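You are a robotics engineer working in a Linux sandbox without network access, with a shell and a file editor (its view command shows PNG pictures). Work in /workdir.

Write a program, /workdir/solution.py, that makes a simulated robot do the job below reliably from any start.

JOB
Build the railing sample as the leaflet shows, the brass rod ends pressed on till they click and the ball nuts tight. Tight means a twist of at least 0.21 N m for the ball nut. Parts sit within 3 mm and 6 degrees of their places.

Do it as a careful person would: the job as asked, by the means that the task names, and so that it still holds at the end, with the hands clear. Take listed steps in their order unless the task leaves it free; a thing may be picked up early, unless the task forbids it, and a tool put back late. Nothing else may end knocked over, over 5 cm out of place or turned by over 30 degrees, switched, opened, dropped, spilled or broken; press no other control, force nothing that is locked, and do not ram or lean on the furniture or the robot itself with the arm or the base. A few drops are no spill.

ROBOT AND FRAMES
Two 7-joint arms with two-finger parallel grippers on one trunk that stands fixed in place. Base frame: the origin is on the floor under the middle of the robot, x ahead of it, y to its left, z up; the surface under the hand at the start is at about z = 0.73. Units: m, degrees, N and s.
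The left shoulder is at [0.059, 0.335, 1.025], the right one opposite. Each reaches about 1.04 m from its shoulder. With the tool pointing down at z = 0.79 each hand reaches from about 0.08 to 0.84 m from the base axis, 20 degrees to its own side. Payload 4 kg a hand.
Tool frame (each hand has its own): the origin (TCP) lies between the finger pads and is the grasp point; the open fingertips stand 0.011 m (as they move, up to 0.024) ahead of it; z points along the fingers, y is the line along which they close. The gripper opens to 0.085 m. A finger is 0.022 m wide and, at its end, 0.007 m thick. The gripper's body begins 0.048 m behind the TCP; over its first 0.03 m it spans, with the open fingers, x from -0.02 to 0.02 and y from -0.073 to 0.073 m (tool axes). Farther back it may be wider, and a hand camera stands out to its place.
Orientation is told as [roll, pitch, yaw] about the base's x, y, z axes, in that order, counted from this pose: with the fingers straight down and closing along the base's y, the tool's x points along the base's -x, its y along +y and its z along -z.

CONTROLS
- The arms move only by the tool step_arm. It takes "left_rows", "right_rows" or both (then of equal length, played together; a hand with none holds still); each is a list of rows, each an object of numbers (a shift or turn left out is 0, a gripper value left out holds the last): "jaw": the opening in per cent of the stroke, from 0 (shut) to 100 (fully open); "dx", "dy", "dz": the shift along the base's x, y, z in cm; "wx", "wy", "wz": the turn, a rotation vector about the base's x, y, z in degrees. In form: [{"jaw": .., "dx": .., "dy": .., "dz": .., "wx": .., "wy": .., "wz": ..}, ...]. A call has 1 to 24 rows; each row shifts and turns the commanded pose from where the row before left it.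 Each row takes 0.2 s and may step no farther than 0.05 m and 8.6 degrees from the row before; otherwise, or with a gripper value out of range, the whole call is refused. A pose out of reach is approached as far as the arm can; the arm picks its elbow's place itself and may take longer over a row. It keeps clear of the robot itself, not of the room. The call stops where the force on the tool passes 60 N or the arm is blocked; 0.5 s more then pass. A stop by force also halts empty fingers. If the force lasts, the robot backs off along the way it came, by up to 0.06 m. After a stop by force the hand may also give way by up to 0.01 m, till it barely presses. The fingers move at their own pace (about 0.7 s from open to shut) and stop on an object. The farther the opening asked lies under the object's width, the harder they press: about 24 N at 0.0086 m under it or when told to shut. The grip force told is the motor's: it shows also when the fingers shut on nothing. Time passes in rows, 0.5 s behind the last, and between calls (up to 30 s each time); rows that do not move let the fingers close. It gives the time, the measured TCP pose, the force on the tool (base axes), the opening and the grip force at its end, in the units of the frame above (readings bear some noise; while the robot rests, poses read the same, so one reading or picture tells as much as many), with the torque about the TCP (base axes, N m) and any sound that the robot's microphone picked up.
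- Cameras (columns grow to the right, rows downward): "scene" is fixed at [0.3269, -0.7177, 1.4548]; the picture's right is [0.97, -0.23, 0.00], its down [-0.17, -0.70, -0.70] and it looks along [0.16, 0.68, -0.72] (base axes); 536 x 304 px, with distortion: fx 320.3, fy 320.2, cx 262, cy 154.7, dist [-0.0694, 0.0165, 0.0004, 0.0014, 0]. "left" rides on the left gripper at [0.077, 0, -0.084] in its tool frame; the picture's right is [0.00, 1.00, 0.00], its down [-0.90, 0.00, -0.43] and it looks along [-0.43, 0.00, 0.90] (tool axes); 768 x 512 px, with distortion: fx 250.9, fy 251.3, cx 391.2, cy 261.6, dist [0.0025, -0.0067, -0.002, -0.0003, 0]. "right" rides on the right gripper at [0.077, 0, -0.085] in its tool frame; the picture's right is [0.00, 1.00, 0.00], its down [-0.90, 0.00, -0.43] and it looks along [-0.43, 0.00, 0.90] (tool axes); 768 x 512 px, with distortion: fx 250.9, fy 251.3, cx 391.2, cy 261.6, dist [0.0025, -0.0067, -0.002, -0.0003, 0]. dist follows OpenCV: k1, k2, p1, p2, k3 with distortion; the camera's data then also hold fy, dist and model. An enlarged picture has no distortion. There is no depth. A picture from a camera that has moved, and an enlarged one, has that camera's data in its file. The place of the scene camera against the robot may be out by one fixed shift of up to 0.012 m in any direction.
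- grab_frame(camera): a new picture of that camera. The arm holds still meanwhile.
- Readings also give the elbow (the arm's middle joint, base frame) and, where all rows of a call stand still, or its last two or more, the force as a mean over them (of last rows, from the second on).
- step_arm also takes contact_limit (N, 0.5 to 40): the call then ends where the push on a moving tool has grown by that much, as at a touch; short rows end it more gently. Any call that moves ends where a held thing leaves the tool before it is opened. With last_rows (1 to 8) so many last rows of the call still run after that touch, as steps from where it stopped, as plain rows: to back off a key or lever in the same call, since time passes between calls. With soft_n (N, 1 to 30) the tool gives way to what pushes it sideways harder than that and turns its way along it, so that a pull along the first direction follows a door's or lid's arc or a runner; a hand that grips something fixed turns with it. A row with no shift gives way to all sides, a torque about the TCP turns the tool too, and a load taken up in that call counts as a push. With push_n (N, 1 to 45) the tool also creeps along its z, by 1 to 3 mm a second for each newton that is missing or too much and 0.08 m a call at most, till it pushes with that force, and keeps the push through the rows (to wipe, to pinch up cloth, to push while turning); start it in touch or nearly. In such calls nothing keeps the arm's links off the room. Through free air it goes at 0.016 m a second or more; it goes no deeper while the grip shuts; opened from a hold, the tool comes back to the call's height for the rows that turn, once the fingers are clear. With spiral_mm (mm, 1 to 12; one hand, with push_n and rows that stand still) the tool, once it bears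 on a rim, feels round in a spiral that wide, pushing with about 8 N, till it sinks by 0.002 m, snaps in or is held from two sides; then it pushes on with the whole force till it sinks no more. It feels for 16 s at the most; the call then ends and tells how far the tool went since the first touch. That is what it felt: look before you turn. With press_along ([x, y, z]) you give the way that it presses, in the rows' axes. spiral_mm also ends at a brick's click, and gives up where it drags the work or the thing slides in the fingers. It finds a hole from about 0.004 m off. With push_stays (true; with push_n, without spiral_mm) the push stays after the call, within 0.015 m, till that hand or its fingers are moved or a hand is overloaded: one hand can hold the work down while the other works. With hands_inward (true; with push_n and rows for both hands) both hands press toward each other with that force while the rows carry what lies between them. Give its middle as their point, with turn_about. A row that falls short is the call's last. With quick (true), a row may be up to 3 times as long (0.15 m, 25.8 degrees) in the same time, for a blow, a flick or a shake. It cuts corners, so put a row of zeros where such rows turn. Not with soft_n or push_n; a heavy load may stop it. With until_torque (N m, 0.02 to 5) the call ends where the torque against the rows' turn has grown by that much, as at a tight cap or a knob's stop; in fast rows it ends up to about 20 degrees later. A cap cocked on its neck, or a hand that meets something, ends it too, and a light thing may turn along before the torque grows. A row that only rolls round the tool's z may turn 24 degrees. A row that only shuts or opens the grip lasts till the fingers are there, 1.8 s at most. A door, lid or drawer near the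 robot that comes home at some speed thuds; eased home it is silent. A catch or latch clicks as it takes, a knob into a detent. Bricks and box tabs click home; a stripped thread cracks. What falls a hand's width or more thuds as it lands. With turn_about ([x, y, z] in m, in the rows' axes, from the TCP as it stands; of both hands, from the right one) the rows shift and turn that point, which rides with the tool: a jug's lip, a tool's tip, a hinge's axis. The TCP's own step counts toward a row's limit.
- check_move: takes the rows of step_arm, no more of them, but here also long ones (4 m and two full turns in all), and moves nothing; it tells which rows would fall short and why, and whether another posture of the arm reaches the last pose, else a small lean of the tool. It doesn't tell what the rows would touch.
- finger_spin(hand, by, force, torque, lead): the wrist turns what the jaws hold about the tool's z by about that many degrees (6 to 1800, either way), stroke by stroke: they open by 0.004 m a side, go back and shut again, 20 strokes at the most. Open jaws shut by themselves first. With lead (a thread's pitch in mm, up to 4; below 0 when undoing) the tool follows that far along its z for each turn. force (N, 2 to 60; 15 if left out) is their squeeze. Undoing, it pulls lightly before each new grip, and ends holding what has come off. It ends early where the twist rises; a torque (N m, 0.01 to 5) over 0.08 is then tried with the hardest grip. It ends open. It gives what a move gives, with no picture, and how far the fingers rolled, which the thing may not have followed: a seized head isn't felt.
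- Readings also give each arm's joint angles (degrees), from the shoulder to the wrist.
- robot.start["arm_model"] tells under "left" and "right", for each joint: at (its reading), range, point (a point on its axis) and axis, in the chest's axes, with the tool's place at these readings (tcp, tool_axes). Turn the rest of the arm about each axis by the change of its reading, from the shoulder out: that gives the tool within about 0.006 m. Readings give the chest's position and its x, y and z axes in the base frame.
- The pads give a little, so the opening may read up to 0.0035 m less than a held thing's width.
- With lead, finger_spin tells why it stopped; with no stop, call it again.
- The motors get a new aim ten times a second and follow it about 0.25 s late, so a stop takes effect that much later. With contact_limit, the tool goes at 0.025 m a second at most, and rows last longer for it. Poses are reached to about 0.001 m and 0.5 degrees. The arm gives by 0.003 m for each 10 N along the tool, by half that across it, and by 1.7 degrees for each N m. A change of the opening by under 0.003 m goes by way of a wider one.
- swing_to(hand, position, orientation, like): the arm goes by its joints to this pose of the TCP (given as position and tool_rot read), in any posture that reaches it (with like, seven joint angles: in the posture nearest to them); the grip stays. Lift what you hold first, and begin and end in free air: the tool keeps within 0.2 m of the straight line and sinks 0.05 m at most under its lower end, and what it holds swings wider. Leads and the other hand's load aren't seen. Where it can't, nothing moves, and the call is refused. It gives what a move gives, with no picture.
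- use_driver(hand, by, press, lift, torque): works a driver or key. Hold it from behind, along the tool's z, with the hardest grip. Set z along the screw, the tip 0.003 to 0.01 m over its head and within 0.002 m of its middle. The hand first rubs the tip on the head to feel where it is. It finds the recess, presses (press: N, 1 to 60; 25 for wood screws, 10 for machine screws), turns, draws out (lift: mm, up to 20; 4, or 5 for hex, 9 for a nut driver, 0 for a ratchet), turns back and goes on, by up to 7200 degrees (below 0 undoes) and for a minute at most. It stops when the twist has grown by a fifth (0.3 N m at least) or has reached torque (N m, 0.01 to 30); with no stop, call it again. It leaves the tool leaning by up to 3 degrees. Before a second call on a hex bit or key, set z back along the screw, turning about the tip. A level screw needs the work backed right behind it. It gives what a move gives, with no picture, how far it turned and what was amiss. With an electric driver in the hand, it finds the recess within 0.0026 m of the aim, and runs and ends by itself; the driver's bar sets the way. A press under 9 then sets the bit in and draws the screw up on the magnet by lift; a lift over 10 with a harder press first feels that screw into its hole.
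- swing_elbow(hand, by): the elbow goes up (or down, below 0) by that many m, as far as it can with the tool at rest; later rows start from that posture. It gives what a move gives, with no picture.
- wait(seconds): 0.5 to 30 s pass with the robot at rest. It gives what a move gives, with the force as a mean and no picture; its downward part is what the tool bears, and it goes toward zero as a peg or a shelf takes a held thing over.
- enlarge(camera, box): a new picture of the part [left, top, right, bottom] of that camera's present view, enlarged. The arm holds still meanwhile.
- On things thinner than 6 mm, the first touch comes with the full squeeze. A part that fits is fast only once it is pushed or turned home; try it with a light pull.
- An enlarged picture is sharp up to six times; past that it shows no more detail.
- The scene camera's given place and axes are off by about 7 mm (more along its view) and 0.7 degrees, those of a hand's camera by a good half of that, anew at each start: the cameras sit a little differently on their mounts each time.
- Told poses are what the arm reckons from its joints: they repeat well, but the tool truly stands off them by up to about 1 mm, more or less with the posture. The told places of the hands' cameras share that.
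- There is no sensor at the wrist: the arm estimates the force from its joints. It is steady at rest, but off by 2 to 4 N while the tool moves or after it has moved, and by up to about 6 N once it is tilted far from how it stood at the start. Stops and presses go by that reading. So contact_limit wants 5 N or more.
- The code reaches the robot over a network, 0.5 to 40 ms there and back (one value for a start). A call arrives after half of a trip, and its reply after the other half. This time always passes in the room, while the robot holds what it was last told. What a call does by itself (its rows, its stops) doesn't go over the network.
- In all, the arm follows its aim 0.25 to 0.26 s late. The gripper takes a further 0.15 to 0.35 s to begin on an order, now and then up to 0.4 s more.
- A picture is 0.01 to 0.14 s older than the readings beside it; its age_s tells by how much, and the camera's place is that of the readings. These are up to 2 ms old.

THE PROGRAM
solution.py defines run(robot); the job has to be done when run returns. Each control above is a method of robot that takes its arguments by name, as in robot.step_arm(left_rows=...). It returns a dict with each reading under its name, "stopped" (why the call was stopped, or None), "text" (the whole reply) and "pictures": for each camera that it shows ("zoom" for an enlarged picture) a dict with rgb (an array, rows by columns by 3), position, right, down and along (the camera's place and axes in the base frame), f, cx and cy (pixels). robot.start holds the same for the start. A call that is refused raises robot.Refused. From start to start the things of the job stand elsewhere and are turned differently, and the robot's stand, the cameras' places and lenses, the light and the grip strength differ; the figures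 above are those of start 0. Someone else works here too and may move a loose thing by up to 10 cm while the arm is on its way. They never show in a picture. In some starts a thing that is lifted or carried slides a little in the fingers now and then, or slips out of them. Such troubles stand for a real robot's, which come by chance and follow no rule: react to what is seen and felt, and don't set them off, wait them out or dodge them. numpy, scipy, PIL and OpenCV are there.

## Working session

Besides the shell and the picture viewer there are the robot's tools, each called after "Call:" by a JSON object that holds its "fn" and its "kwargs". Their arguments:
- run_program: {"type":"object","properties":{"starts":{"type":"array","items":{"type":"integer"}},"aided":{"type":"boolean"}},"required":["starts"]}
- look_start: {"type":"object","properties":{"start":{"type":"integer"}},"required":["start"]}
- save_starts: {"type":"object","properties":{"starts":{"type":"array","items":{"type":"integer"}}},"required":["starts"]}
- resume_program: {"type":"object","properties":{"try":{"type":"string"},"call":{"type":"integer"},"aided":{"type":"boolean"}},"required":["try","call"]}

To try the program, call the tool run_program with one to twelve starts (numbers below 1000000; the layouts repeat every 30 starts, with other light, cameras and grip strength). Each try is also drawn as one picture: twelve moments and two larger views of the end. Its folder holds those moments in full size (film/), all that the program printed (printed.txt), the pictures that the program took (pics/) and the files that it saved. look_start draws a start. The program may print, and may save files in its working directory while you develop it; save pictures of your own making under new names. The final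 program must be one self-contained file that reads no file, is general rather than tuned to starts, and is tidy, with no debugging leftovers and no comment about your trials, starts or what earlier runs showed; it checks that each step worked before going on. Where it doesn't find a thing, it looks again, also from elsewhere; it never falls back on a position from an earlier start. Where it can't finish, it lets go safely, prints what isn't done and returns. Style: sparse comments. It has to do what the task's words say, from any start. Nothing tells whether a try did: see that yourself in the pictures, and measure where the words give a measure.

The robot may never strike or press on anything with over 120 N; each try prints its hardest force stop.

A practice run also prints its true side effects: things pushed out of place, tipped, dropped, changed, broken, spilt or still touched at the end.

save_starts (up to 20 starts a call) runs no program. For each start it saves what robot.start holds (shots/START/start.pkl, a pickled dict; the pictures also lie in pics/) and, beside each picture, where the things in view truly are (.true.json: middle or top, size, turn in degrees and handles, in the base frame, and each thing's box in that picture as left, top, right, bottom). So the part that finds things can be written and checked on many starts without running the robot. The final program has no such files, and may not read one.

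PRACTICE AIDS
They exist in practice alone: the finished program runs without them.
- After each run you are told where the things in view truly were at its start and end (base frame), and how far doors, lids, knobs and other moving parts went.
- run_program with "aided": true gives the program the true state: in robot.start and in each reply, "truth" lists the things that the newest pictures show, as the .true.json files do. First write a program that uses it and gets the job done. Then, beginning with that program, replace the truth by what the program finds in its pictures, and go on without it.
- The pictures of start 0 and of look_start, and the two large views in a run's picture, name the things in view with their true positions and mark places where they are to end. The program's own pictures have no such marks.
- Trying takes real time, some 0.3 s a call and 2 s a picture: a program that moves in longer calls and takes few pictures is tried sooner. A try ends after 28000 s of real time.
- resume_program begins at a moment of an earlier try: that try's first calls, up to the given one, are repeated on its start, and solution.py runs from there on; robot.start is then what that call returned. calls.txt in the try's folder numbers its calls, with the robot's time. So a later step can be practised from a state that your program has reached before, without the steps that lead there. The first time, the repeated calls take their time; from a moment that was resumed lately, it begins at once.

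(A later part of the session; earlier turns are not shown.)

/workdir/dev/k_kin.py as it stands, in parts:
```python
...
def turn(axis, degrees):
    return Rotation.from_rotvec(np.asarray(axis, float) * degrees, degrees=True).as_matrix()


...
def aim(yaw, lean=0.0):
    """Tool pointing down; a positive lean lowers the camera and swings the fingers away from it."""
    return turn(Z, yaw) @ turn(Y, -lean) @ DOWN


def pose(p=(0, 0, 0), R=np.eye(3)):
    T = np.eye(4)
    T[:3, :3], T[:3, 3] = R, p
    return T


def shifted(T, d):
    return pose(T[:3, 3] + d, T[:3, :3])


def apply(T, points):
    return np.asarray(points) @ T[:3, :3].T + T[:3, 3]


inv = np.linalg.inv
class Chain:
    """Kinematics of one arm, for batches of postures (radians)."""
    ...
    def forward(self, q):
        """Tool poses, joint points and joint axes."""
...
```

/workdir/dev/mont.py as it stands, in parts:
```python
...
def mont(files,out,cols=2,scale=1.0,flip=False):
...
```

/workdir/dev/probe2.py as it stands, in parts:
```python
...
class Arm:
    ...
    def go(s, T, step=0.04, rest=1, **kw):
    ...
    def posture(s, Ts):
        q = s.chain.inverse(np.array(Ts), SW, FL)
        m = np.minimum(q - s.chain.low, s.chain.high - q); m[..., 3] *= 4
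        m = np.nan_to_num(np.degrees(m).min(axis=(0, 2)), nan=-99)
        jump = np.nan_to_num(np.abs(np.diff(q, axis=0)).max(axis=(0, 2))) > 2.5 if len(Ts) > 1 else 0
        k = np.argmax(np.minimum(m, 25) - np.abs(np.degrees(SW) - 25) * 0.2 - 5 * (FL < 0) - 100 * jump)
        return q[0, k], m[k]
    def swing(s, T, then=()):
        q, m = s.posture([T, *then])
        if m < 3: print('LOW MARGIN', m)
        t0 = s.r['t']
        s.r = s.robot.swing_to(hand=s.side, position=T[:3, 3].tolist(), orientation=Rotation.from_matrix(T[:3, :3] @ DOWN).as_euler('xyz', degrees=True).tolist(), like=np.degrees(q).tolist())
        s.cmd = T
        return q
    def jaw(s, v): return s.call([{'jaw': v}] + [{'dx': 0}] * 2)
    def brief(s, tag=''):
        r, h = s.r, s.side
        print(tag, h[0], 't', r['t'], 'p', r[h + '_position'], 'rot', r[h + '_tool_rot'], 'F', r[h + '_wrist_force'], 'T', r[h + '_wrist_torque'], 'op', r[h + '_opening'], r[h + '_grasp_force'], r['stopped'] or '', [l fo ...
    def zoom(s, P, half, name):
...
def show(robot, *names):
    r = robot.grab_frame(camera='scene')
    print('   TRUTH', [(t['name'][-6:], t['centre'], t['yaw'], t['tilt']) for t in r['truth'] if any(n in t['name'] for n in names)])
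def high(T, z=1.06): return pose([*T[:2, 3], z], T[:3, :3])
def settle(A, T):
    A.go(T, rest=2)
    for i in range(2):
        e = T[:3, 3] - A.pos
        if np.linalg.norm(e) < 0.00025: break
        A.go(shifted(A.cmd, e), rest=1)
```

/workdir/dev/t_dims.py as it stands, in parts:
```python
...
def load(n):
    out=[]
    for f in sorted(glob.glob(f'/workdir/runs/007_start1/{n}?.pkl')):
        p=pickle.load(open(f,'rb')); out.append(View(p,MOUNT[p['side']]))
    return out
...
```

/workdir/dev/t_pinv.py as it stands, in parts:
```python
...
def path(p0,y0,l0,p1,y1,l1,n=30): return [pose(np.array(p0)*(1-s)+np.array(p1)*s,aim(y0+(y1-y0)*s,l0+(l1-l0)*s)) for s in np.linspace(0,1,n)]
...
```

```bash
cd /workdir/dev; cat probe2.py p5.py p6.py p7.py dv.py mont.py t_pinv.py
```

```text
import pickle
SW = np.radians(np.tile(np.arange(-40, 81, 10), 2)); FL = np.repeat([1, -1], len(SW) // 2)
class Arm:
    def __init__(s, robot, side):
        s.robot, s.side = robot, side
        s.chain = Chain(robot.start, side)
        s.r = robot.start
        s.cmd = s.T
    @property
    def T(s): return pose(s.r[s.side + '_position'], Rotation.from_euler('xyz', s.r[s.side + '_tool_rot'], degrees=True).as_matrix() @ DOWN)
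    @property
    def pos(s): return np.array(s.r[s.side + '_position'])
    @property
    def F(s): return np.array(s.r[s.side + '_wrist_force'])
    def rows(s, T, step=0.04, astep=8):
        d = T[:3, 3] - s.cmd[:3, 3]; w = np.degrees(rotvec(T[:3, :3] @ s.cmd[:3, :3].T))
        n = int(max(1, np.ceil(np.linalg.norm(d) / step), np.ceil(np.linalg.norm(w) / astep)))
        s.cmd = T
        return [dict(zip(['dx', 'dy', 'dz', 'wx', 'wy', 'wz'], map(float, np.r_[d * 100, w] / n)))] * n
    def call(s, rows, **kw):
        s.r = s.robot.step_arm(**{s.side + '_rows': rows}, **kw); return s.r
    def go(s, T, step=0.04, rest=1, **kw):
        rows = s.rows(T, step) + [{'dx': 0}] * rest
        for i in range(0, len(rows), 24):
            s.call(rows[i:i + 24], **kw)
            if s.r['stopped']:
                print('STOP', s.side, s.r['stopped']); s.cmd = s.T; return s.r
        if np.linalg.norm(s.pos - T[:3, 3]) > 0.006 and not kw:
            print('SHORT', s.side, np.round(s.pos - T[:3, 3], 4)); s.cmd = s.T
        return s.r
    def by(s, d, **kw): return s.go(shifted(s.cmd, d), **kw)
    def posture(s, Ts):
        q = s.chain.inverse(np.array(Ts), SW, FL)
        m = np.minimum(q - s.chain.low, s.chain.high - q); m[..., 3] *= 4
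        m = np.nan_to_num(np.degrees(m).min(axis=(0, 2)), nan=-99)
        jump = np.nan_to_num(np.abs(np.diff(q, axis=0)).max(axis=(0, 2))) > 2.5 if len(Ts) > 1 else 0
        k = np.argmax(np.minimum(m, 25) - np.abs(np.degrees(SW) - 25) * 0.2 - 5 * (FL < 0) - 100 * jump)
        return q[0, k], m[k]
    def swing(s, T, then=()):
        q, m = s.posture([T, *then])
        if m < 3: print('LOW MARGIN', m)
        t0 = s.r['t']
        s.r = s.robot.swing_to(hand=s.side, position=T[:3, 3].tolist(), orientation=Rotation.from_matrix(T[:3, :3] @ DOWN).as_euler('xyz', degrees=True).tolist(), like=np.degrees(q).tolist())
        s.cmd = T
        return q
    def jaw(s, v): return s.call([{'jaw': v}] + [{'dx': 0}] * 2)
    def brief(s, tag=''):
        r, h = s.r, s.side
        print(tag, h[0], 't', r['t'], 'p', r[h + '_position'], 'rot', r[h + '_tool_rot'], 'F', r[h + '_wrist_force'], 'T', r[h + '_wrist_torque'], 'op', r[h + '_opening'], r[h + '_grasp_force'], r['stopped'] or '', [l for l in r['text'].split('\n') if not l.startswith(('left', 'right', 'chest', 't:'))])
    def zoom(s, P, half, name):
        T = s.T; c = apply(T, [0.077, 0, -0.0845]); C = T[:3, :3] @ np.array([[0, 1, 0], [-.903, 0, -.43], [-.43, 0, .903]]).T
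        v = C.T @ (np.array(P) - c)
        u = 250.9 * v[:2] / v[2] + [391.2, 261.6]; h = 250.9 * half / v[2]
        box = [int(u[0] - 1.5 * h), int(u[1] - h), int(u[0] + 1.5 * h), int(u[1] + h)]
        box = [max(box[0], 0), max(box[1], 0), min(box[2], 768), min(box[3], 512)]
        z = s.robot.enlarge(camera=s.side, box=box)
        pic = z['pictures']['zoom']; pic['T'] = T; pic['q'] = s.r[s.side + '_joint angles']; pic['side'] = s.side; pic['box'] = box
        pickle.dump(pic, open(name + '.pkl', 'wb')); cv2.imwrite(name + '.png', pic['rgb'][:, :, ::-1])
        return pic
def viewpose(P, dist, yaw, lean, up=12):
    R = aim(yaw, lean); a = np.radians(25.5 - up)
    return pose(np.array(P) - dist * (R @ [-np.sin(a), 0, np.cos(a)]) - R @ [0.077, 0, -0.0845], R)
def truth(robot, name, near, cam='scene'):
    r = robot.grab_frame(camera=cam)
    ts = [t for t in r['truth'] if t['name'] == name]
    return min(ts, key=lambda t: np.linalg.norm(np.array(t['centre'][:2]) - near[:2]))
def show(robot, *names):
    r = robot.grab_frame(camera='scene')
    print('   TRUTH', [(t['name'][-6:], t['centre'], t['yaw'], t['tilt']) for t in r['truth'] if any(n in t['name'] for n in names)])
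def high(T, z=1.06): return pose([*T[:2, 3], z], T[:3, :3])
def settle(A, T):
    A.go(T, rest=2)
    for i in range(2):
        e = T[:3, 3] - A.pos
        if np.linalg.norm(e) < 0.00025: break
        A.go(shifted(A.cmd, e), rest=1)
def run(robot):
    L, R = Arm(robot, 'left'), Arm(robot, 'right')
    L.swing(pose([0.3, 0.6, 1.1], aim(90)))
    P = np.array([0.5283, 0.060, 0.754])
    for (x, y, yaw), sy, err in (((0.3952, -0.2608, -6.4), 0.08, 0.0), ((0.539, -0.325, 37), -0.08, 0.0012)):
        G = pose([x, y, 0.8995], aim(yaw - 90 if yaw < 0 else yaw - 180))
        D = pose([P[0] + err, P[1] + sy, 0.9115], aim(-180 if yaw < 0 else -90))
        R.swing(high(G), [G]); R.jaw(65); R.go(shifted(G, [0, 0, .06])); settle(R, G); R.jaw(0); R.brief('grip')
        R.go(high(G, 1.04)); R.brief('lifted'); R.zoom(R.pos - [0, 0, .06], 0.08, f'held{sy}')
        R.go(high(D, 1.0)); settle(R, shifted(D, [0, 0, 0.045])); R.brief('above'); show(robot, 'post')
        R.go(shifted(R.cmd, [0, 0, -0.05]), step=0.004, contact_limit=12); R.brief('down'); show(robot, 'post')
        R.call([{'dx': 0}] * 6, push_n=20); R.cmd = R.T; R.brief('push'); show(robot, 'post')
        R.go(shifted(R.cmd, [0, 0, 0.012]), step=0.002, contact_limit=12); R.brief('pull'); show(robot, 'post')
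        R.call([{'dx': 0}] * 6, push_n=15); R.cmd = R.T; R.brief('push'); 
        R.go(shifted(R.cmd, [0, 0, 0.003]))
        R.go(shifted(R.cmd, [0, 0.004, 0]), step=0.001, rest=3); R.brief('side'); show(robot, 'post')
        R.go(shifted(R.cmd, [0, -0.004, 0]), step=0.001, rest=3)
        R.jaw(65); R.go(high(R.cmd)); show(robot, 'post')
    R.swing(pose([0.3, -0.6, 1.1], aim(-90)))
def run(robot):
    print([k for k in robot.start if 'model' in k])
    L, R = Arm(robot, 'left'), Arm(robot, 'right')
    P = np.array([0.5287, 0.060, 0.754])
    def grasp(c, yaw, th):
        Rm = aim(yaw, -th)
        corner = Rm @ [-0.011, 0, 0.0215]
        return pose(np.array(c) + [0, 0, 0.0005] - corner, Rm)
    for (x, y, yaw), sy, err, gy, dy in (((0.6384, 0.3973, 100), -0.08, 0.0, 190, 180), ((0.614, 0.278, -64), 0.08, 0.001, 116, 90)):
        G = grasp([x, y, 0.742], gy, 58)
        D = grasp([P[0] + err, P[1] + sy, 0.754], dy, 58)
        print(L.posture([high(G, 1.0), G])[1], L.posture([high(D, 1.0), D])[1])
        L.swing(high(G, 1.0), [G]); L.go(shifted(G, [0, 0, .04])); settle(L, shifted(G, [0, 0, .01])); L.zoom([x, y, .75], 0.04, f'pre{sy}')
        L.go(G, step=0.003, contact_limit=8); L.jaw(0); L.brief('grip')
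        L.go(high(G, 1.0)); L.brief('lifted'); show(robot, 'cover')
        L.swing(shifted(D, [0, 0, 0.24]), [D]); settle(L, shifted(D, [0, 0, 0.16])); L.brief('above'); show(robot, 'cover')
        L.zoom(apply(L.T @ inv(G), [x, y, .75]), 0.04, f'held{sy}')
        L.go(shifted(L.cmd, [0, 0, -0.03]), step=0.003, contact_limit=8); L.brief('down'); show(robot, 'cover')
        if not L.r['stopped']:
            L.go(shifted(L.cmd, [0, 0, -0.135]), step=0.01, contact_limit=8); L.brief('down'); show(robot, 'cover')
        L.jaw(100); L.go(shifted(L.cmd, [0, 0, 0.25])); show(robot, 'cover', 'post')
import json
def run(robot):
    L, R = Arm(robot, 'left'), Arm(robot, 'right')
    best = None
    for side in ('left', 'right'):
        v = View(robot.start['pictures'][side]); rgb = v.rgb.astype(float)
        red = (rgb[..., 0] > 1.7 * rgb[..., 1]) & (rgb[..., 0] > 1.6 * rgb[..., 2]) & (rgb[..., 0] > 60) & (rgb[..., 2] > 0.7 * rgb[..., 1])
        n, lab, st, cen = cv2.connectedComponentsWithStats(red.astype(np.uint8))
        g = np.array(np.meshgrid(np.arange(-30, 31, 2), np.arange(-30, 31, 2), 0)).reshape(3, -1).T * MM
        for i in range(1, n):
            if st[i, 4] < 30: continue
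            p = v.on_level(cen[i], 0.754)[0] + [0.025, 0, 0]
            if not (0.2 < p[0] < 0.8 and abs(p[1]) < .5): continue
            s, sh = v.agreement(SHAPES['plate'], pose(p), g, 1.5 * MM)
            if best is None or s.max() * sh > best[0]: best = (s.max() * sh, p + g[s.argmax()])
    print(best); P = best[1]
    def shot(A, T, pts, name):
        A.go(T, rest=3)
        c = A.T @ pose([0.077, 0, -0.0845], np.array([[0, 1, 0], [-.903, 0, -.43], [-.43, 0, .903]]).T)
        l = apply(inv(c), pts); u = 250.9 * l[:, :2] / l[:, 2:] + [391.2, 261.6]
        lo, hi = np.maximum(u.min(0), 0), np.minimum(u.max(0), [768, 512])
        z = robot.enlarge(camera=A.side, box=[int(v) for v in (*lo, *hi)])
        pic = z['pictures']['zoom']; pic['T'] = A.T; pic['side'] = A.side; pic['truth'] = z['truth']; pic['P'] = P
        pickle.dump(pic, open(name + '.pkl', 'wb'))
    for A, B, sg in ((L, R, 1), (R, L, -1)):
        B.go(high(B.cmd, 1.1)); B.go(pose([0.35, -sg * 0.55, 1.1], aim(-sg * 90)))
        A.go(high(A.cmd, 1.1))
        for k, (yaw, lean) in enumerate([(0, 5), (90, -25), (180, -20), (255, 0)]):
            R_ = aim(sg * yaw, lean); a = np.radians(25.5 - 12)
            T = viewpose(P, (0.31 + 0.0845) / np.cos(a + np.radians(lean)) * .93, sg * yaw, lean)
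            shot(A, T, apply(pose(P), SHAPES['plate'].corners * 1.1), f'cal_{A.side}{k}')
        A.go(pose(A.cmd[:3, 3], aim(sg * 170, -15)))
        for k, dy in enumerate([0.08, 0.25, 0.42] if sg > 0 else [-0.09, -0.26, -0.43, -0.58]):
            R_ = aim(sg * 90, -20); c = P + [0.0, dy, 0]
            T = pose(np.r_[c[:2], 1.15] - R_ @ [0.077, 0, -0.0845], R_)
            shot(A, T, rect(0.31, 0.2, 0.742, c[0] + 0.03, c[1]), f'sur_{A.side}{k}')
import sys, pickle, time
sys.path.insert(0,'/workdir/dev')
from mont import mont
for f in ('k_kin','k_vis'): exec(open(f'/workdir/dev/{f}.py').read())
np.set_printoptions(precision=3,suppress=True,linewidth=180)
def draw(view,items,crop=None,count=600):
    im=view.rgb[:,:,::-1].copy(); im=(255*(im/255.)**0.75).astype('u1')
    k=1
    if crop is not None:
        uv=view.project(crop); lo,hi=uv.min(0),uv.max(0); c=(lo+hi)/2; h=max((hi-lo)[0]/1.5,(hi-lo)[1])*0.6
        k=256/h; o=c-[1.5*h,h]
        im=cv2.warpAffine(im,np.array([[k,0,-o[0]*k],[0,k,-o[1]*k]]),(768,512),flags=cv2.INTER_CUBIC)
    else: o=np.zeros(2)
    for shape,T in items:
        p,n,_=view.outline(shape,T,count)
        for u in (view.project(apply(T,p))-o)*k: cv2.circle(im,tuple(np.round(u*16).astype(int).tolist()),12,(0,255,0),-1,cv2.LINE_AA,4)
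    return im
def verts(S): return np.vstack([S.marks.reshape(-1,3)]+S.bodies)
def locate_on(S,points):
    """for every point: two vertex indices and a fraction (dev only)"""
    Vv=verts(S); nm=len(S.marks)
    pairs=[np.arange(2*nm).reshape(-1,2)]+S._hulls
    P=np.vstack(pairs); a,b=Vv[P[:,0]],Vv[P[:,1]]; d=b-a
    t=np.clip(np.einsum('nsk,sk->ns',points[:,None]-a,d)/np.maximum((d*d).sum(1),1e-14),0,1)
    e=np.linalg.norm(a+t[...,None]*d-points[:,None],axis=2); k=e.argmin(1)
    return P[k],t[np.arange(len(k)),k]
def hulls(S,eye):
    off=2*len(S.marks); out=[]
    for body in S.bodies:
        ahead = unit(body.mean(axis=0) - eye)
        side = unit(np.cross(ahead, np.eye(3)[np.argmin(np.abs(ahead))]))
        rays = (body - eye) @ np.array([side, np.cross(ahead, side), ahead]).T
        h = cv2.convexHull((1000 * rays[:, :2] / rays[:, 2:]).astype(np.float32), returnPoints=False).ravel()+off
        out.append(np.c_[h,np.roll(h,-1)]); off+=len(body)
    S._hulls=out
def fitdims(views,make,dims,model,sigma,reaches,dsig=2.0,count=700):
    names=list(dims); d0=np.array([dims[n] for n in names],float); n=len(sigma)
    sig=np.r_[sigma,np.ones(len(d0))*dsig]; x=np.zeros(len(sig))
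    for reach in reaches:
        d=d0+(x*sig)[n:]; S=make(**dict(zip(names,d))); V0=verts(S)
        dV=np.array([(verts(make(**dict(zip(names,d+e*0.01))))-V0)/0.01 for e in np.eye(len(d))])
        Ts,Cs=model((x*sig)[:n]); M=[]
        if np.ndim(Ts)==2: Ts=[Ts]*len(views)
        for v,c,T in zip(views,Cs,Ts):
            v.T=c; m=v.match(S,T,reach,count); hulls(S,apply(inv(T),v.eye)); M.append(m+locate_on(S,m[0])+(v.scale(apply(T,S.middle))*reach/4,))
        wt=np.concatenate([m[3] for m in M])
        def mis(x):
            Ts,Cs=model((x*sig)[:n]); Vv=V0+np.einsum('d,dvk->vk',d0+(x*sig)[n:]-d,dV)
            if np.ndim(Ts)==2: Ts=[Ts]*len(views)
            return np.concatenate([((v.pixels(apply(inv(c)@T,Vv[P[:,0]]*(1-t[:,None])+Vv[P[:,1]]*t[:,None]))*nr).sum(1)-tg)/s for v,c,T,(p,nr,tg,w,P,t,s) in zip(views,Cs,Ts,M)])
        r=mis(x); J=np.array([(mis(x+e)-r)/1e-3 for e in 1e-3*np.eye(len(x))]).T; st=np.zeros(len(x))
        for k in range(8):
            w=0.3*wt/(1+(r+J@st)**2/(9 if k<2 else 1))**(1 if k<5 else 2)
            st=-np.linalg.solve(J.T@(w[:,None]*J)+np.eye(len(x)),J.T@(w*r)+x)
        x=x+st
    return (x*sig)[:n],dict(zip(names,np.round(d0+(x*sig)[n:],2).tolist())),float((wt*(np.abs(r+J@st)<1.5)).mean())
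import sys,cv2,numpy as np,os
def mont(files,out,cols=2,scale=1.0,flip=False):
    ims=[]
    for f in files:
        im=cv2.imread(f) if isinstance(f,str) else f
        if flip: im=im[::-1,::-1].copy()
        im=cv2.resize(im,(int(768*scale),int(768*scale*im.shape[0]/im.shape[1])),interpolation=cv2.INTER_AREA)
        if isinstance(f,str): cv2.putText(im,os.path.basename(f)[:-4],(5,16),0,0.5,(0,255,255),1)
        ims.append(im)
    h=max(i.shape[0] for i in ims)
    ims=[np.pad(i,((0,h-i.shape[0]),(0,0),(0,0))) for i in ims]
    while len(ims)%cols: ims.append(np.zeros_like(ims[0]))
    cv2.imwrite(out,np.vstack([np.hstack(ims[i:i+cols]) for i in range(0,len(ims),cols)]))
if __name__=='__main__':
    mont(sys.argv[4:],'/workdir/pics/m.png',int(sys.argv[1]),float(sys.argv[2]),sys.argv[3]=='f')
exec(open('k_kin.py').read())
import pickle
np.set_printoptions(precision=1,suppress=True,linewidth=180)
st=pickle.load(open('/workdir/shots/0/start.pkl','rb'))
def sim(C,q,Ts,pull=0,rest=None):
    q=np.radians(q)
    for T in Ts:
        for it in range(2):
            F,P,A=[a[0] for a in C.forward(q[None])]
            J=np.vstack([np.cross(A,F[:3,3]-P).T,A.T])
            e=np.r_[T[:3,3]-F[:3,3],rotvec(T[:3,:3]@F[:3,:3].T)]
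            Ji=J.T@np.linalg.inv(J@J.T+1e-5*np.eye(6))
            q=q+Ji@e
    return np.degrees(q)
def swivel(C,q):
    F,P,A=[a[0] for a in C.forward(np.radians(q)[None])]
    n=unit(P[5]-P[1]); out=unit(np.cross(Z,n)); up=np.cross(n,out); e=P[3]-P[1]
    return np.degrees(np.arctan2(e@out*C.outward,e@up)).round(1)
def path(p0,y0,l0,p1,y1,l1,n=30): return [pose(np.array(p0)*(1-s)+np.array(p1)*s,aim(y0+(y1-y0)*s,l0+(l1-l0)*s)) for s in np.linspace(0,1,n)]
C=Chain(st,'right'); p=[.42,-.15,1.0]
for q0,Ts,q1 in [(st['right_joint angles'],path(st['right_position'],0,0,[.4666,-.3995,1.1043],0,0),[-55.7,37.6,-89.3,78.5,37.9,98.7,153.3]),
  (st['right_joint angles'],path(st['right_position'],0,0,p,0,0),[-20.9,36.1,-78.1,95.6,36,78.5,117.3]),
  ([-20.9,36.1,-78.1,95.6,36,78.5,117.3],path(p,0,0,p,-90,0),[-11.4,23.7,-53.4,95.9,20,70.5,43.5]),
  ([-11.4,23.7,-53.4,95.9,20,70.5,43.5],path(p,-90,0,p,-270,0),[16,16.2,-13.6,96.8,4.2,67.5,-120.6])]:
    q=sim(C,q0,Ts); print(q,np.array(q1),swivel(C,q0),swivel(C,q),swivel(C,q1))
C=Chain(st,'left')
for q0,Ts,q1 in [(st['left_joint angles'],path(st['left_position'],0,0,[.6394,-.098,1.0591],0,24),[35.0,50.2,-30.1,35.3,41.8,83.0,128.0]),
  ([-59.7,26.9,-61.2,131.4,45.7,32.6,144.8],path([.3819,.3899,.8634],0,10,[.3819,.3899,1],0,10)+path([.3819,.3899,1],0,10,[.3819,.21,1],0,10)+path([.3819,.21,1],0,10,[.3819,.21,.864],0,10),[-19.0,27.1,-56.5,128.3,49.6,37.7,106.6])]:
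    q=sim(C,q0,Ts); print(q,np.array(q1),swivel(C,q0),swivel(C,q),swivel(C,q1))
```

```bash
cd /workdir; ls runs/009_start1 runs/010_start3; cat runs/009_start1/printed.txt | head -30; python3 - <<'E'
import pickle,cv2,glob,sys
sys.path.insert(0,'dev')
from mont import mont
fs=sorted(glob.glob('runs/010_start3/sur_*.pkl'))+sorted(glob.glob('runs/010_start3/cal_left*.pkl'))[:2]
print(fs)
mont([pickle.load(open(f,'rb'))['rgb'][:,:,::-1] for f in fs],'pics/m.png',3,0.66)
E
```

```text
runs/009_start1:
calls.txt
film
film.png
pics
pre-0.08.pkl
pre-0.08.png
printed.txt
solution.py

runs/010_start3:
cal_left0.pkl
cal_left1.pkl
cal_left2.pkl
cal_left3.pkl
cal_right0.pkl
cal_right1.pkl
cal_right2.pkl
cal_right3.pkl
calls.txt
film
film.png
pics
printed.txt
solution.py
sur_left0.pkl
sur_left1.pkl
sur_left2.pkl
sur_right0.pkl
sur_right1.pkl
sur_right2.pkl
sur_right3.pkl
['arm_model']
45.79315184503234 22.7176142978653
grip l t 98.6 p [0.6257, 0.3953, 0.7639] rot [-0.2, 57.6, -170.4] F [0.8, 3.0, 3.3] T [-0.19, 0.06, -0.11] op 0.052 25.4  []
lifted l t 100.5 p [0.6258, 0.3948, 1.0005] rot [-0.2, 58.1, -170.3] F [0.3, 1.9, -1.5] T [-0.13, -0.11, -0.18] op 0.052 25.7  []
   TRUTH [(' cover', [0.614, 0.278, 0.749], -64.0, 0), (' cover', [0.638, 0.397, 0.986], 100.0, 1)]
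Traceback (most recent call last):
  File "solution.py", line 190, in run
    L.swing(shifted(D, [0, 0, 0.24]), [D]); settle(L, shifted(D, [0, 0, 0.16])); L.brief('above'); show(robot, 'cover')
    ~~~~~~~^^^^^^^^^^^^^^^^^^^^^^^^^^^^^^^
  File "solution.py", line 141, in swing
    s.r = s.robot.swing_to(hand=s.side, position=T[:3, 3].tolist(), orientation=Rotation.from_matrix(T[:3, :3] @ DOWN).as_euler('xyz', degrees=True).tolist(), like=np.degrees(q).tolist())
          ~~~~~~~~~~~~~~~~^^^^^^^^^^^^^^^^^^^^^^^^^^^^^^^^^^^^^^^^^^^^^^^^^^^^^^^^^^^^^^^^^^^^^^^^^^^^^^^^^^^^^^^^^^^^^^^^^^^^^^^^^^^^^^^^^^^^^^^^^^^^^^^^^^^^^^^^^^^^^^^^^^^^^^^^^^^^^^^^^
Refused: it found no way there; nothing moved
['runs/010_start3/sur_left0.pkl', 'runs/010_start3/sur_left1.pkl', 'runs/010_start3/sur_left2.pkl', 'runs/010_start3/sur_right0.pkl', 'runs/010_start3/sur_right1.pkl', 'runs/010_start3/sur_right2.pkl', 'runs/010_start3/sur_right3.pkl', 'runs/010_start3/cal_left0.pkl', 'runs/010_start3/cal_left1.pkl']
```

View /workdir/pics/m.png

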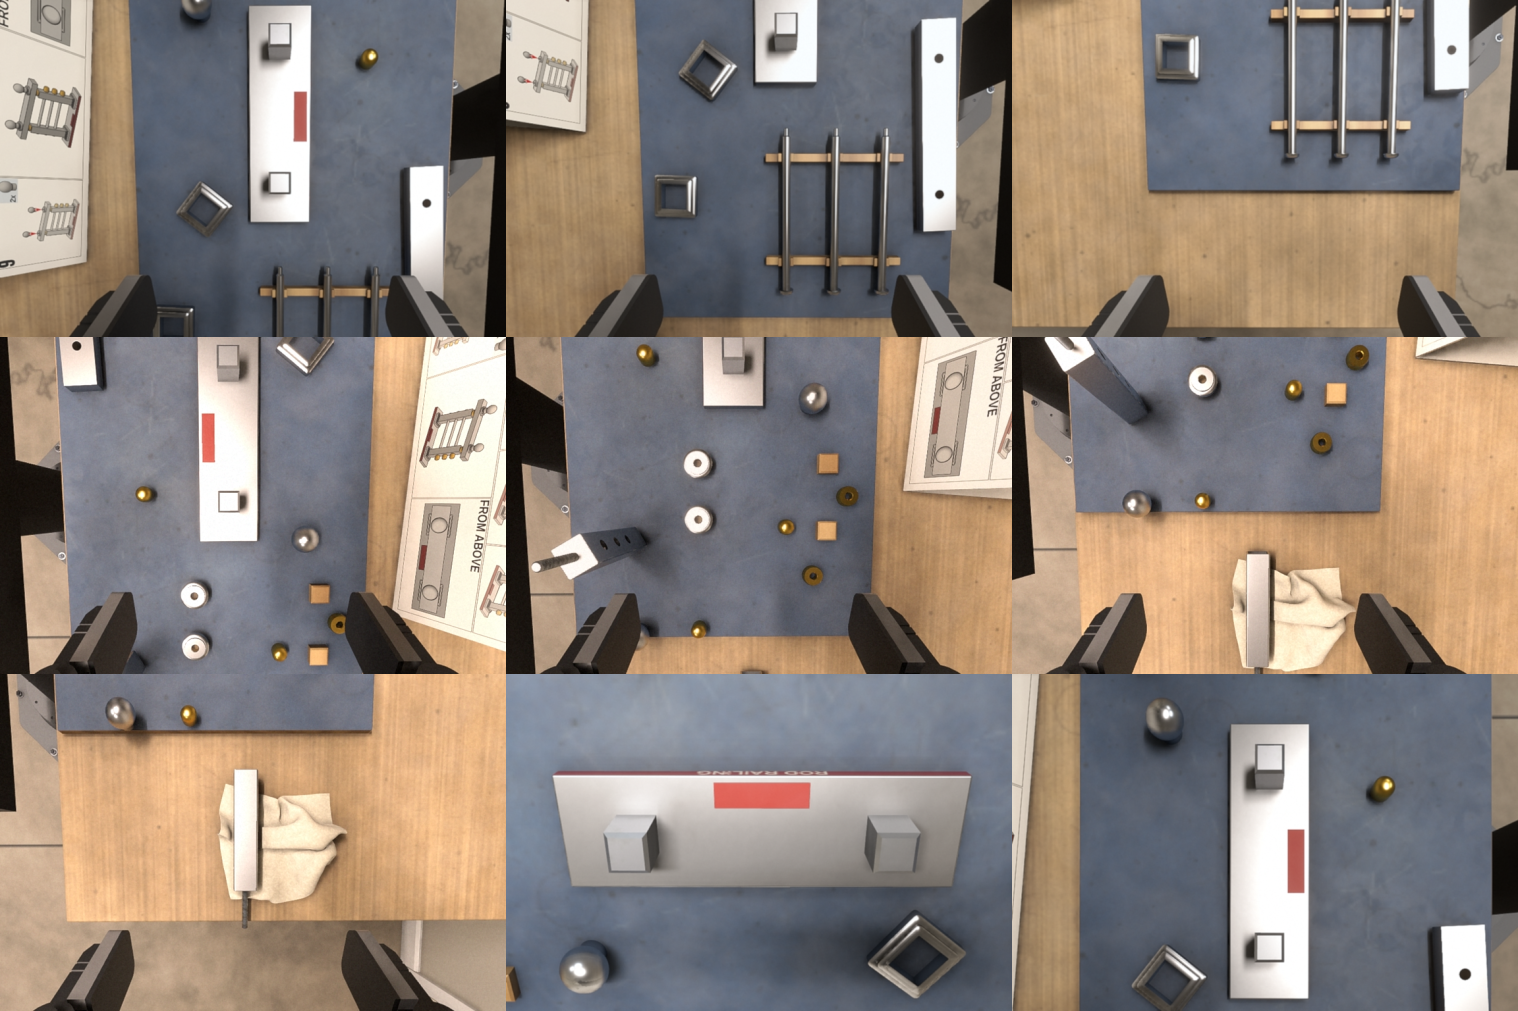

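View /workdir/start0/pics/000_scene.png

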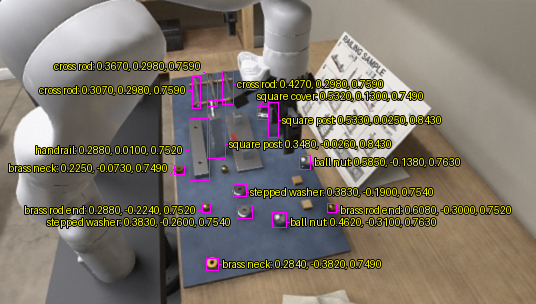

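```bash
cd /workdir/dev; cat > p8.py <<'E'
def run(robot):
    L, R = Arm(robot, 'left'), Arm(robot, 'right')
    P = np.array([0.5287, 0.060, 0.754])
    def grasp(c, yaw, th, back=0.006, tip=0.0215):
        Rm = aim(yaw, th)
        corner = Rm @ [0.011, 0, tip]
        return pose(np.array(c) + [0, 0, 0.0008] - corner - turn(Z, yaw) @ [back, 0, 0], Rm)
    for (x, y, yaw), sy, err, gy, dy in (((0.6384, 0.3973, 100), -0.08, 0.0, 10, 0), ((0.614, 0.278, -64), 0.08, 0.001, -64, -90)):
        G = grasp([x, y, 0.742], gy, 40)
        D = grasp([P[0] + err, P[1] + sy, 0.754], dy, 40)
        print(L.posture([high(G, 1.0), G])[1], L.posture([high(D, 1.0), D])[1])
        L.swing(high(G, 1.0), [G]); L.jaw(80); L.go(shifted(G, [0, 0, .04])); settle(L, shifted(G, [0, 0, .01])); L.zoom([x, y, .75], 0.04, f'pre{sy}')
        L.go(G, step=0.003, contact_limit=8); L.jaw(0); L.brief('grip')
        L.go(high(G, 1.03)); L.brief('lifted'); show(robot, 'cover')
        L.go(high(D, 1.03)); settle(L, shifted(D, [0, 0, 0.16])); L.brief('above'); show(robot, 'cover')
        L.zoom(apply(L.T @ inv(G), [x, y, .75]), 0.04, f'held{sy}')
        L.go(shifted(L.cmd, [0, 0, -0.03]), step=0.003, contact_limit=8); L.brief('down'); show(robot, 'cover')
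        if not L.r['stopped']:
            L.go(shifted(L.cmd, [0, 0, -0.135]), step=0.01, contact_limit=8); L.brief('down'); show(robot, 'cover')
        L.jaw(80); L.go(shifted(L.cmd, [0, 0, 0.25])); show(robot, 'cover', 'post')
    for x, z in ((0.5277, 0.799),):
        Rm = aim(-90, 20)
        yh = 0.4455
        def at(p): return pose(np.array(p) + [0, -0.014, 0] - Rm @ [0, 0, 0.016], Rm)
        G = at([x, yh, 0.759])
        L.go(high(G, 1.0)); L.jaw(35); L.go(shifted(G, [0, 0, .05])); L.zoom([x, yh - .03, .759], 0.06, 'rodpre'); settle(L, shifted(G, [0, 0, .012])); L.go(G, step=0.003, contact_limit=8)
        L.jaw(0); L.brief('grip'); L.go(shifted(L.cmd, [0, 0, 0.04]), step=0.01, rest=3); L.brief('lifted'); show(robot, 'cross')
        L.zoom(L.pos - [0, .08, .016], 0.08, 'rodheld')
        D = at([P[0], P[1] + 0.095, z])
        settle(L, shifted(D, [0, 0.21, 0])); L.brief('before'); show(robot, 'cross'); L.zoom(L.pos - [0, .18, .016], 0.05, 'rodbefore')
        for d in (0.165, 0.06, 0.029):
            L.go(shifted(L.cmd, [0, D[1, 3] + d - L.cmd[1, 3], 0]), step=0.005, contact_limit=8); L.brief(f'in {d}'); show(robot, 'cross', 'post')
            L.zoom([P[0], P[1] + .095, z], 0.06, f'rodin{d}')
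            if L.r['stopped']: break
E
cat k_kin.py k_vis.py k_parts.py probe2.py p8.py > ../solution.py
```

```text
(no output)
```

Call:
{"fn": "resume_program", "kwargs": {"try": "008_start1", "call": 56, "aided": true}}

```text
start 1: the program ran to its end; ended at 179 s after 69 calls; force stops 1, the hardest at 64 N; side effects: rail rod2 is still touched; picture: runs/011_start1/film.png
truly, at the start (base frame, m): square post middle [0.539, -0.325, 0.843], turned 37.0 degrees; square cover middle [0.614, 0.278, 0.749], turned -64.0 degrees; brass neck middle [0.608, -0.025, 0.749], turned -26.0 degrees; stepped washer middle [0.483, -0.14, 0.754], turned -90.0 degrees; square post middle [0.395, -0.261, 0.843], turned -6.0 degrees; square cover middle [0.638, 0.397, 0.749], turned 100.0 degrees; brass neck middle [0.664, 0.098, 0.749], turned 0.0 degrees; stepped washer middle [0.483, -0.21, 0.754], turned -90.0 degrees; handrail middle [0.357, 0.047, 0.752], turned 99.0 degrees; cross rod middle [0.407, 0.348, 0.759], turned 0.0 degrees; cross rod middle [0.467, 0.348, 0.759], turned 0.0 degrees; cross rod middle [0.527, 0.348, 0.759], turned 0.0 degrees; ball nut middle [0.695, 0.027, 0.763], turned -59.0 degrees; ball nut middle [0.663, -0.056, 0.763], turned -116.0 degrees; brass rod end middle [0.365, -0.311, 0.752], turned -109.0 degrees; brass rod end middle [0.69, -0.17, 0.752], turned -77.0 degrees
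truly, at the end (base frame, m): square post middle [0.519, 0.017, 0.855], turned 97.0 degrees; square cover middle [0.563, 0.108, 0.756], turned 158.0 degrees; stepped washer middle [0.483, -0.14, 0.754], turned -90.0 degrees; square post middle [0.498, 0.175, 0.855], turned -82.0 degrees; square cover middle [0.519, 0.017, 0.761], turned 98.0 degrees; brass neck middle [0.664, 0.098, 0.749], turned 0.0 degrees; stepped washer middle [0.483, -0.21, 0.754], turned -90.0 degrees; handrail middle [0.357, 0.047, 0.752], turned 99.0 degrees; cross rod middle [0.407, 0.348, 0.759], turned 0.0 degrees; cross rod middle [0.467, 0.348, 0.759], turned 0.0 degrees; cross rod middle [0.529, 0.136, 0.8], turned 0.0 degrees; ball nut middle [0.695, 0.027, 0.763], turned -59.0 degrees; ball nut middle [0.663, -0.056, 0.763], turned -116.0 degrees; brass rod end middle [0.365, -0.311, 0.752], turned -109.0 degrees; sample base middle [0.509, 0.096, 0.767], turned -82.0 degrees; blue job board middle [0.513, 0.06, 0.744], turned -90.0 degrees
): the force on the tool passed its limit at 64 N (the readings are from after the stop); the commanded pose is now the measured one']
   TRUTH [(' cover', [0.531, 0.139, 0.929], -89.0, 3), (' cover', [0.519, 0.017, 0.761], 98.0, 0)]
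   TRUTH [('e post', [0.519, 0.017, 0.855], 98.0, 0), (' cover', [0.563, 0.108, 0.756], 158.0, 165), ('e post', [0.498, 0.175, 0.855], -82.0, 0), (' cover', [0.519, 0.017, 0.761], 98.0, 0)]
grip l t 166.2 p [0.5276, 0.4373, 0.7725] rot [0.3, -20.3, -90.2] F [-1.1, 0.5, 1.0] T [0.01, 0.02, 0.08] op 0.0095 25.4  ['stops so far: 1, the hardest at 64 N']
lifted l t 168.4 p [0.5277, 0.4372, 0.8128] rot [0.3, -20.1, -90.2] F [-0.5, 2.8, -0.6] T [-0.32, -0.04, 0.03] op 0.0095 25.5  ['stops so far: 1, the hardest at 64 N']
   TRUTH [('ss rod', [0.407, 0.348, 0.759], 0.0, 90), ('ss rod', [0.467, 0.348, 0.759], 0.0, 90), ('ss rod', [0.528, 0.349, 0.799], 1.0, 90)]
before l t 171.9 p [0.5284, 0.3573, 0.8141] rot [0.3, -20.1, -90.2] F [-0.7, 0.6, -1.7] T [-0.01, -0.04, 0.01] op 0.0095 25.4  ['stops so far: 1, the hardest at 64 N']
   TRUTH [('ss rod', [0.407, 0.348, 0.759], 0.0, 90), ('ss rod', [0.467, 0.348, 0.759], 0.0, 90), ('ss rod', [0.528, 0.269, 0.8], 1.0, 90)]
in 0.165 l t 174.6 p [0.5289, 0.3123, 0.8144] rot [0.3, -20.1, -90.2] F [-1.7, 1.3, -0.3] T [-0.08, -0.06, -0.03] op 0.0095 25.6  ['stops so far: 1, the hardest at 64 N']
   TRUTH [('e post', [0.519, 0.017, 0.855], 98.0, 0), ('e post', [0.498, 0.175, 0.855], -82.0, 0), ('ss rod', [0.407, 0.348, 0.759], 0.0, 90), ('ss rod', [0.467, 0.348, 0.759], 0.0, 90), ('ss rod', [0.529, 0.224, 0.8], 1.0, 90)]
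STOP left stopped in row 20 (left hand): the force on the tool changed by as much as was asked; the commanded pose now lies on the row's line, as far along as the tool got
in 0.06 l t 179.4 p [0.5293, 0.2239, 0.8144] rot [0.3, -20.1, -90.2] F [-0.5, 2.3, -0.8] T [-0.16, 0.06, 0.07] op 0.0095 26.0 stopped in row 20 (left hand): the force on the tool changed by as much as was asked; the commanded pose now lies on the row's line, as far along as the tool got ['stops so far: 1, the hardest at 64 N', "stopped in row 20 (left hand): the force on the tool changed by as much as was asked; the commanded pose now lies on the row's line, as far along as the tool got"]
   TRUTH [('e post', [0.519, 0.017, 0.855], 97.0, 0), ('e post', [0.498, 0.175, 0.855], -82.0, 0), ('ss rod', [0.407, 0.348, 0.759], 0.0, 90), ('ss rod', [0.467, 0.348, 0.759], 0.0, 90), ('ss rod', [0.529, 0.136, 0.8], 0.0, 90)]
```

```bash
cd /workdir; cut -c1-330 runs/011_start1/printed.txt | head -18; ls runs/011_start1; cat runs/011_start1/calls.txt | sed -n 55,90p | cut -c1-200
```

```text
27.726752112137337 59.48634836957754
grip l t 99.9 p [0.6271, 0.3951, 0.7664] rot [0.2, -40.0, 9.8] F [-0.9, 1.6, -0.1] T [-0.1, 0.0, -0.01] op 0.052 25.6  []
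lifted l t 102.4 p [0.6269, 0.3952, 1.0305] rot [0.1, -40.0, 9.9] F [-0.6, 1.0, -1.4] T [-0.15, -0.09, -0.08] op 0.052 25.4  []
   TRUTH [(' cover', [0.614, 0.278, 0.749], -64.0, 0), (' cover', [0.638, 0.397, 1.013], 100.0, 0)]
above l t 108.8 p [0.5171, -0.0196, 0.9383] rot [-0.1, -39.8, 0.0] F [-0.9, 1.8, -1.3] T [-0.3, -0.06, -0.09] op 0.052 26.2  []
   TRUTH [(' cover', [0.614, 0.278, 0.749], -64.0, 0), (' cover', [0.528, -0.02, 0.921], 90.0, 0)]
down l t 111.9 p [0.5169, -0.0196, 0.9089] rot [-0.1, -39.8, 0.0] F [-0.8, 1.4, -0.8] T [-0.28, -0.15, 0.09] op 0.052 25.8  []
   TRUTH [(' cover', [0.614, 0.278, 0.749], -64.0, 0), (' cover', [0.528, -0.02, 0.891], 90.0, 0)]
STOP left stopped in row 15 (left hand): the force on the tool changed by as much as was asked; the commanded pose now lies on the row's line, as far along as the tool got
down l t 118.2 p [0.5171, -0.0196, 0.7786] rot [0.1, -40.0, -0.1] F [-0.5, 2.4, 0.3] T [-0.18, 0.04, -0.11] op 0.052 25.7 stopped in row 15 (left hand): the force on the tool changed by as much as was asked; the commanded pose now lies on the row's line, as far along as the tool got ["stopped in row 15 (left hand): the force on 
   TRUTH [(' cover', [0.614, 0.278, 0.749], -64.0, 0), (' cover', [0.528, -0.02, 0.761], 90.0, 0)]
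   TRUTH [('e post', [0.528, -0.02, 0.855], 90.0, 0), (' cover', [0.614, 0.278, 0.749], -64.0, 0), ('e post', [0.528, 0.14, 0.855], -90.0, 0), (' cover', [0.528, -0.02, 0.761], 90.0, 0)]
64.67159147643757 57.90818874047428
grip l t 140.9 p [0.6088, 0.288, 0.7663] rot [0.1, -40.1, -64.2] F [0.0, 1.8, -0.2] T [-0.29, 0.09, -0.05] op 0.052 25.5  []
lifted l t 143.1 p [0.6082, 0.2883, 1.0307] rot [0.1, -40.1, -64.2] F [0.0, 1.0, 0.0] T [-0.08, 0.06, -0.14] op 0.052 25.5  []
   TRUTH [(' cover', [0.613, 0.278, 1.013], -64.0, 0), (' cover', [0.519, 0.017, 0.761], 98.0, 0)]
SHORT left [-0.0002 -0.0017  0.0092]
SHORT left [ 0.     -0.0016  0.0087]
calls.txt
film
film.png
held-0.08.pkl
held-0.08.png
held0.08.pkl
held0.08.png
pics
pre-0.08.pkl
pre-0.08.png
pre0.08.pkl
pre0.08.png
printed.txt
rodbefore.pkl
rodbefore.png
rodheld.pkl
rodheld.png
rodin0.06.pkl
rodin0.06.png
rodin0.165.pkl
rodin0.165.png
rodpre.pkl
rodpre.png
solution.py
55 79.6 s grab_frame
56 85.5 s swing_to
57 89.2 s swing_to
58 90.8 s step_arm
59 93.0 s step_arm
60 94.2 s step_arm
61 95.1 s step_arm
62 96.0 s step_arm
63 96.1 s enlarge
64 97.7 s step_arm
65 99.9 s step_arm
66 102.4 s step_arm
67 102.5 s grab_frame
68 105.4 s step_arm
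69 107.0 s step_arm
70 107.9 s step_arm
71 108.8 s step_arm
72 108.9 s grab_frame
73 108.9 s enlarge
74 111.9 s step_arm
75 112.0 s grab_frame
76 118.2 s step_arm
77 118.2 s grab_frame
78 119.8 s step_arm
79 121.9 s step_arm
80 121.9 s grab_frame
81 131.4 s swing_to
82 132.5 s step_arm
83 134.3 s step_arm
84 135.4 s step_arm
85 136.3 s step_arm
86 137.3 s step_arm
87 137.3 s enlarge
88 138.9 s step_arm
89 140.9 s step_arm
90 143.1 s step_arm
```

View /workdir/runs/011_start1/film.png

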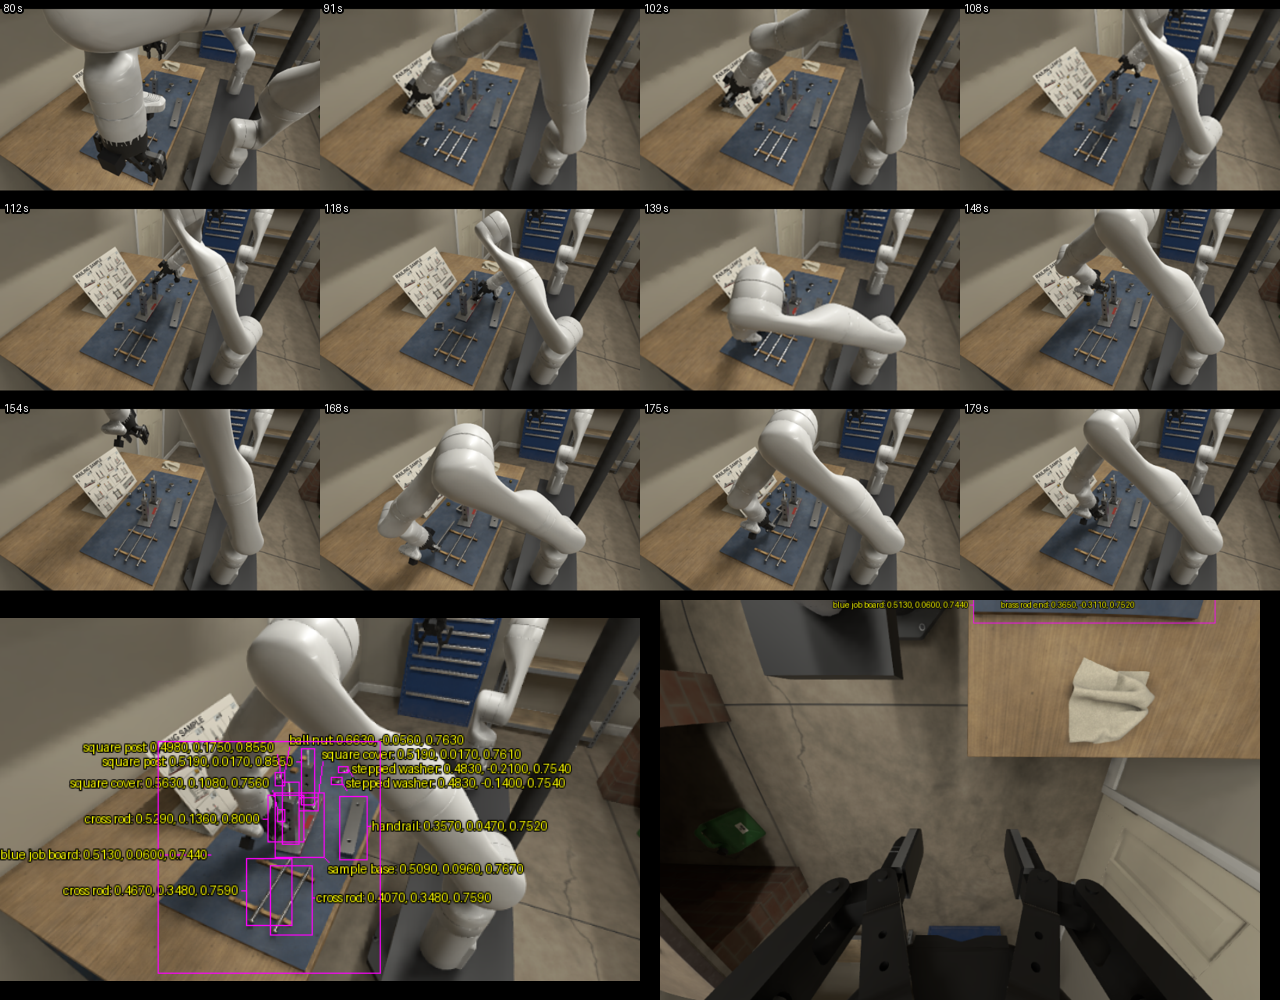

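```bash
cd /workdir; python3 - <<'E'
import pickle
exec(open('dev/dv.py').read())
st=pickle.load(open('shots/1/start.pkl','rb'))
C=Chain(st,'left')
for n in ('pre-0.08','held-0.08','pre0.08','held0.08','rodpre','rodbefore'):
    p=pickle.load(open(f'runs/011_start1/{n}.pkl','rb'))
    T,P,A=C.forward(np.radians([p['q']]))
    print(n,p['q'],'elbow',P[0,3],'wrist',P[0,5],'tcp',T[0,:3,3])
E
ls runs/011_start1/film runs/011_start1/pics; cd dev; python3 mont.py 3 0.66 n ../runs/011_start1/{pre-0.08,held-0.08,pre0.08,held0.08,rodpre,rodheld,rodbefore}.png ../runs/011_start1/film/*06* ../runs/011_start1/film/*07*
```

```text
pre-0.08 [-33.8, 55.8, -42.5, 120.2, 137.1, 42.4, 55.8] elbow [0.343 0.528 1.265] wrist [0.431 0.36  1.014] tcp [0.626 0.394 0.776]
held-0.08 [21.3, 39.6, -49.9, 102.7, 82.8, 62.0, 68.2] elbow [0.309 0.241 1.352] wrist [ 0.32  -0.019  1.176] tcp [ 0.518 -0.019  0.938]
pre0.08 [-37.4, 57.6, -33.8, 98.6, -27.7, 25.9, -72.0] elbow [0.336 0.55  1.253] wrist [0.522 0.467 1.013] tcp [0.609 0.288 0.776]
held0.08 [-24.3, 38.2, -36.4, 93.7, -21.2, 53.3, -83.5] elbow [0.291 0.442 1.358] wrist [0.537 0.343 1.188] tcp [0.531 0.15  0.946]
rodpre [-39.7, 46.3, -24.9, 90.3, -1.7, 53.5, -68.1] elbow [0.288 0.528 1.317] wrist [0.526 0.545 1.112] tcp [0.527 0.437 0.822]
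rodbefore [-32.3, 44.7, -25.9, 96.5, -2.5, 46.1, -75.5] elbow [0.305 0.492 1.326] wrist [0.527 0.464 1.105] tcp [0.529 0.357 0.814]
runs/011_start1/film:
00_80s.png
01_91s.png
02_102s.png
03_108s.png
04_112s.png
05_118s.png
06_139s.png
07_148s.png
08_154s.png
09_168s.png
10_175s.png
11_179s.png

runs/011_start1/pics:
081_zoom.json
081_zoom.png
086_scene.json
086_scene.png
092_scene.json
092_scene.png
093_zoom.json
093_zoom.png
095_scene.json
095_scene.png
098_scene.json
098_scene.png
101_scene.json
101_scene.png
109_zoom.json
109_zoom.png
114_scene.json
114_scene.png
119_scene.json
119_scene.png
120_zoom.json
120_zoom.png
122_scene.json
122_scene.png
125_scene.json
125_scene.png
129_zoom.json
129_zoom.png
137_scene.json
137_scene.png
138_zoom.json
138_zoom.png
142_scene.json
142_scene.png
143_zoom.json
143_zoom.png
145_scene.json
145_scene.png
146_zoom.json
146_zoom.png
148_scene.json
148_scene.png
149_zoom.json
149_zoom.png
```

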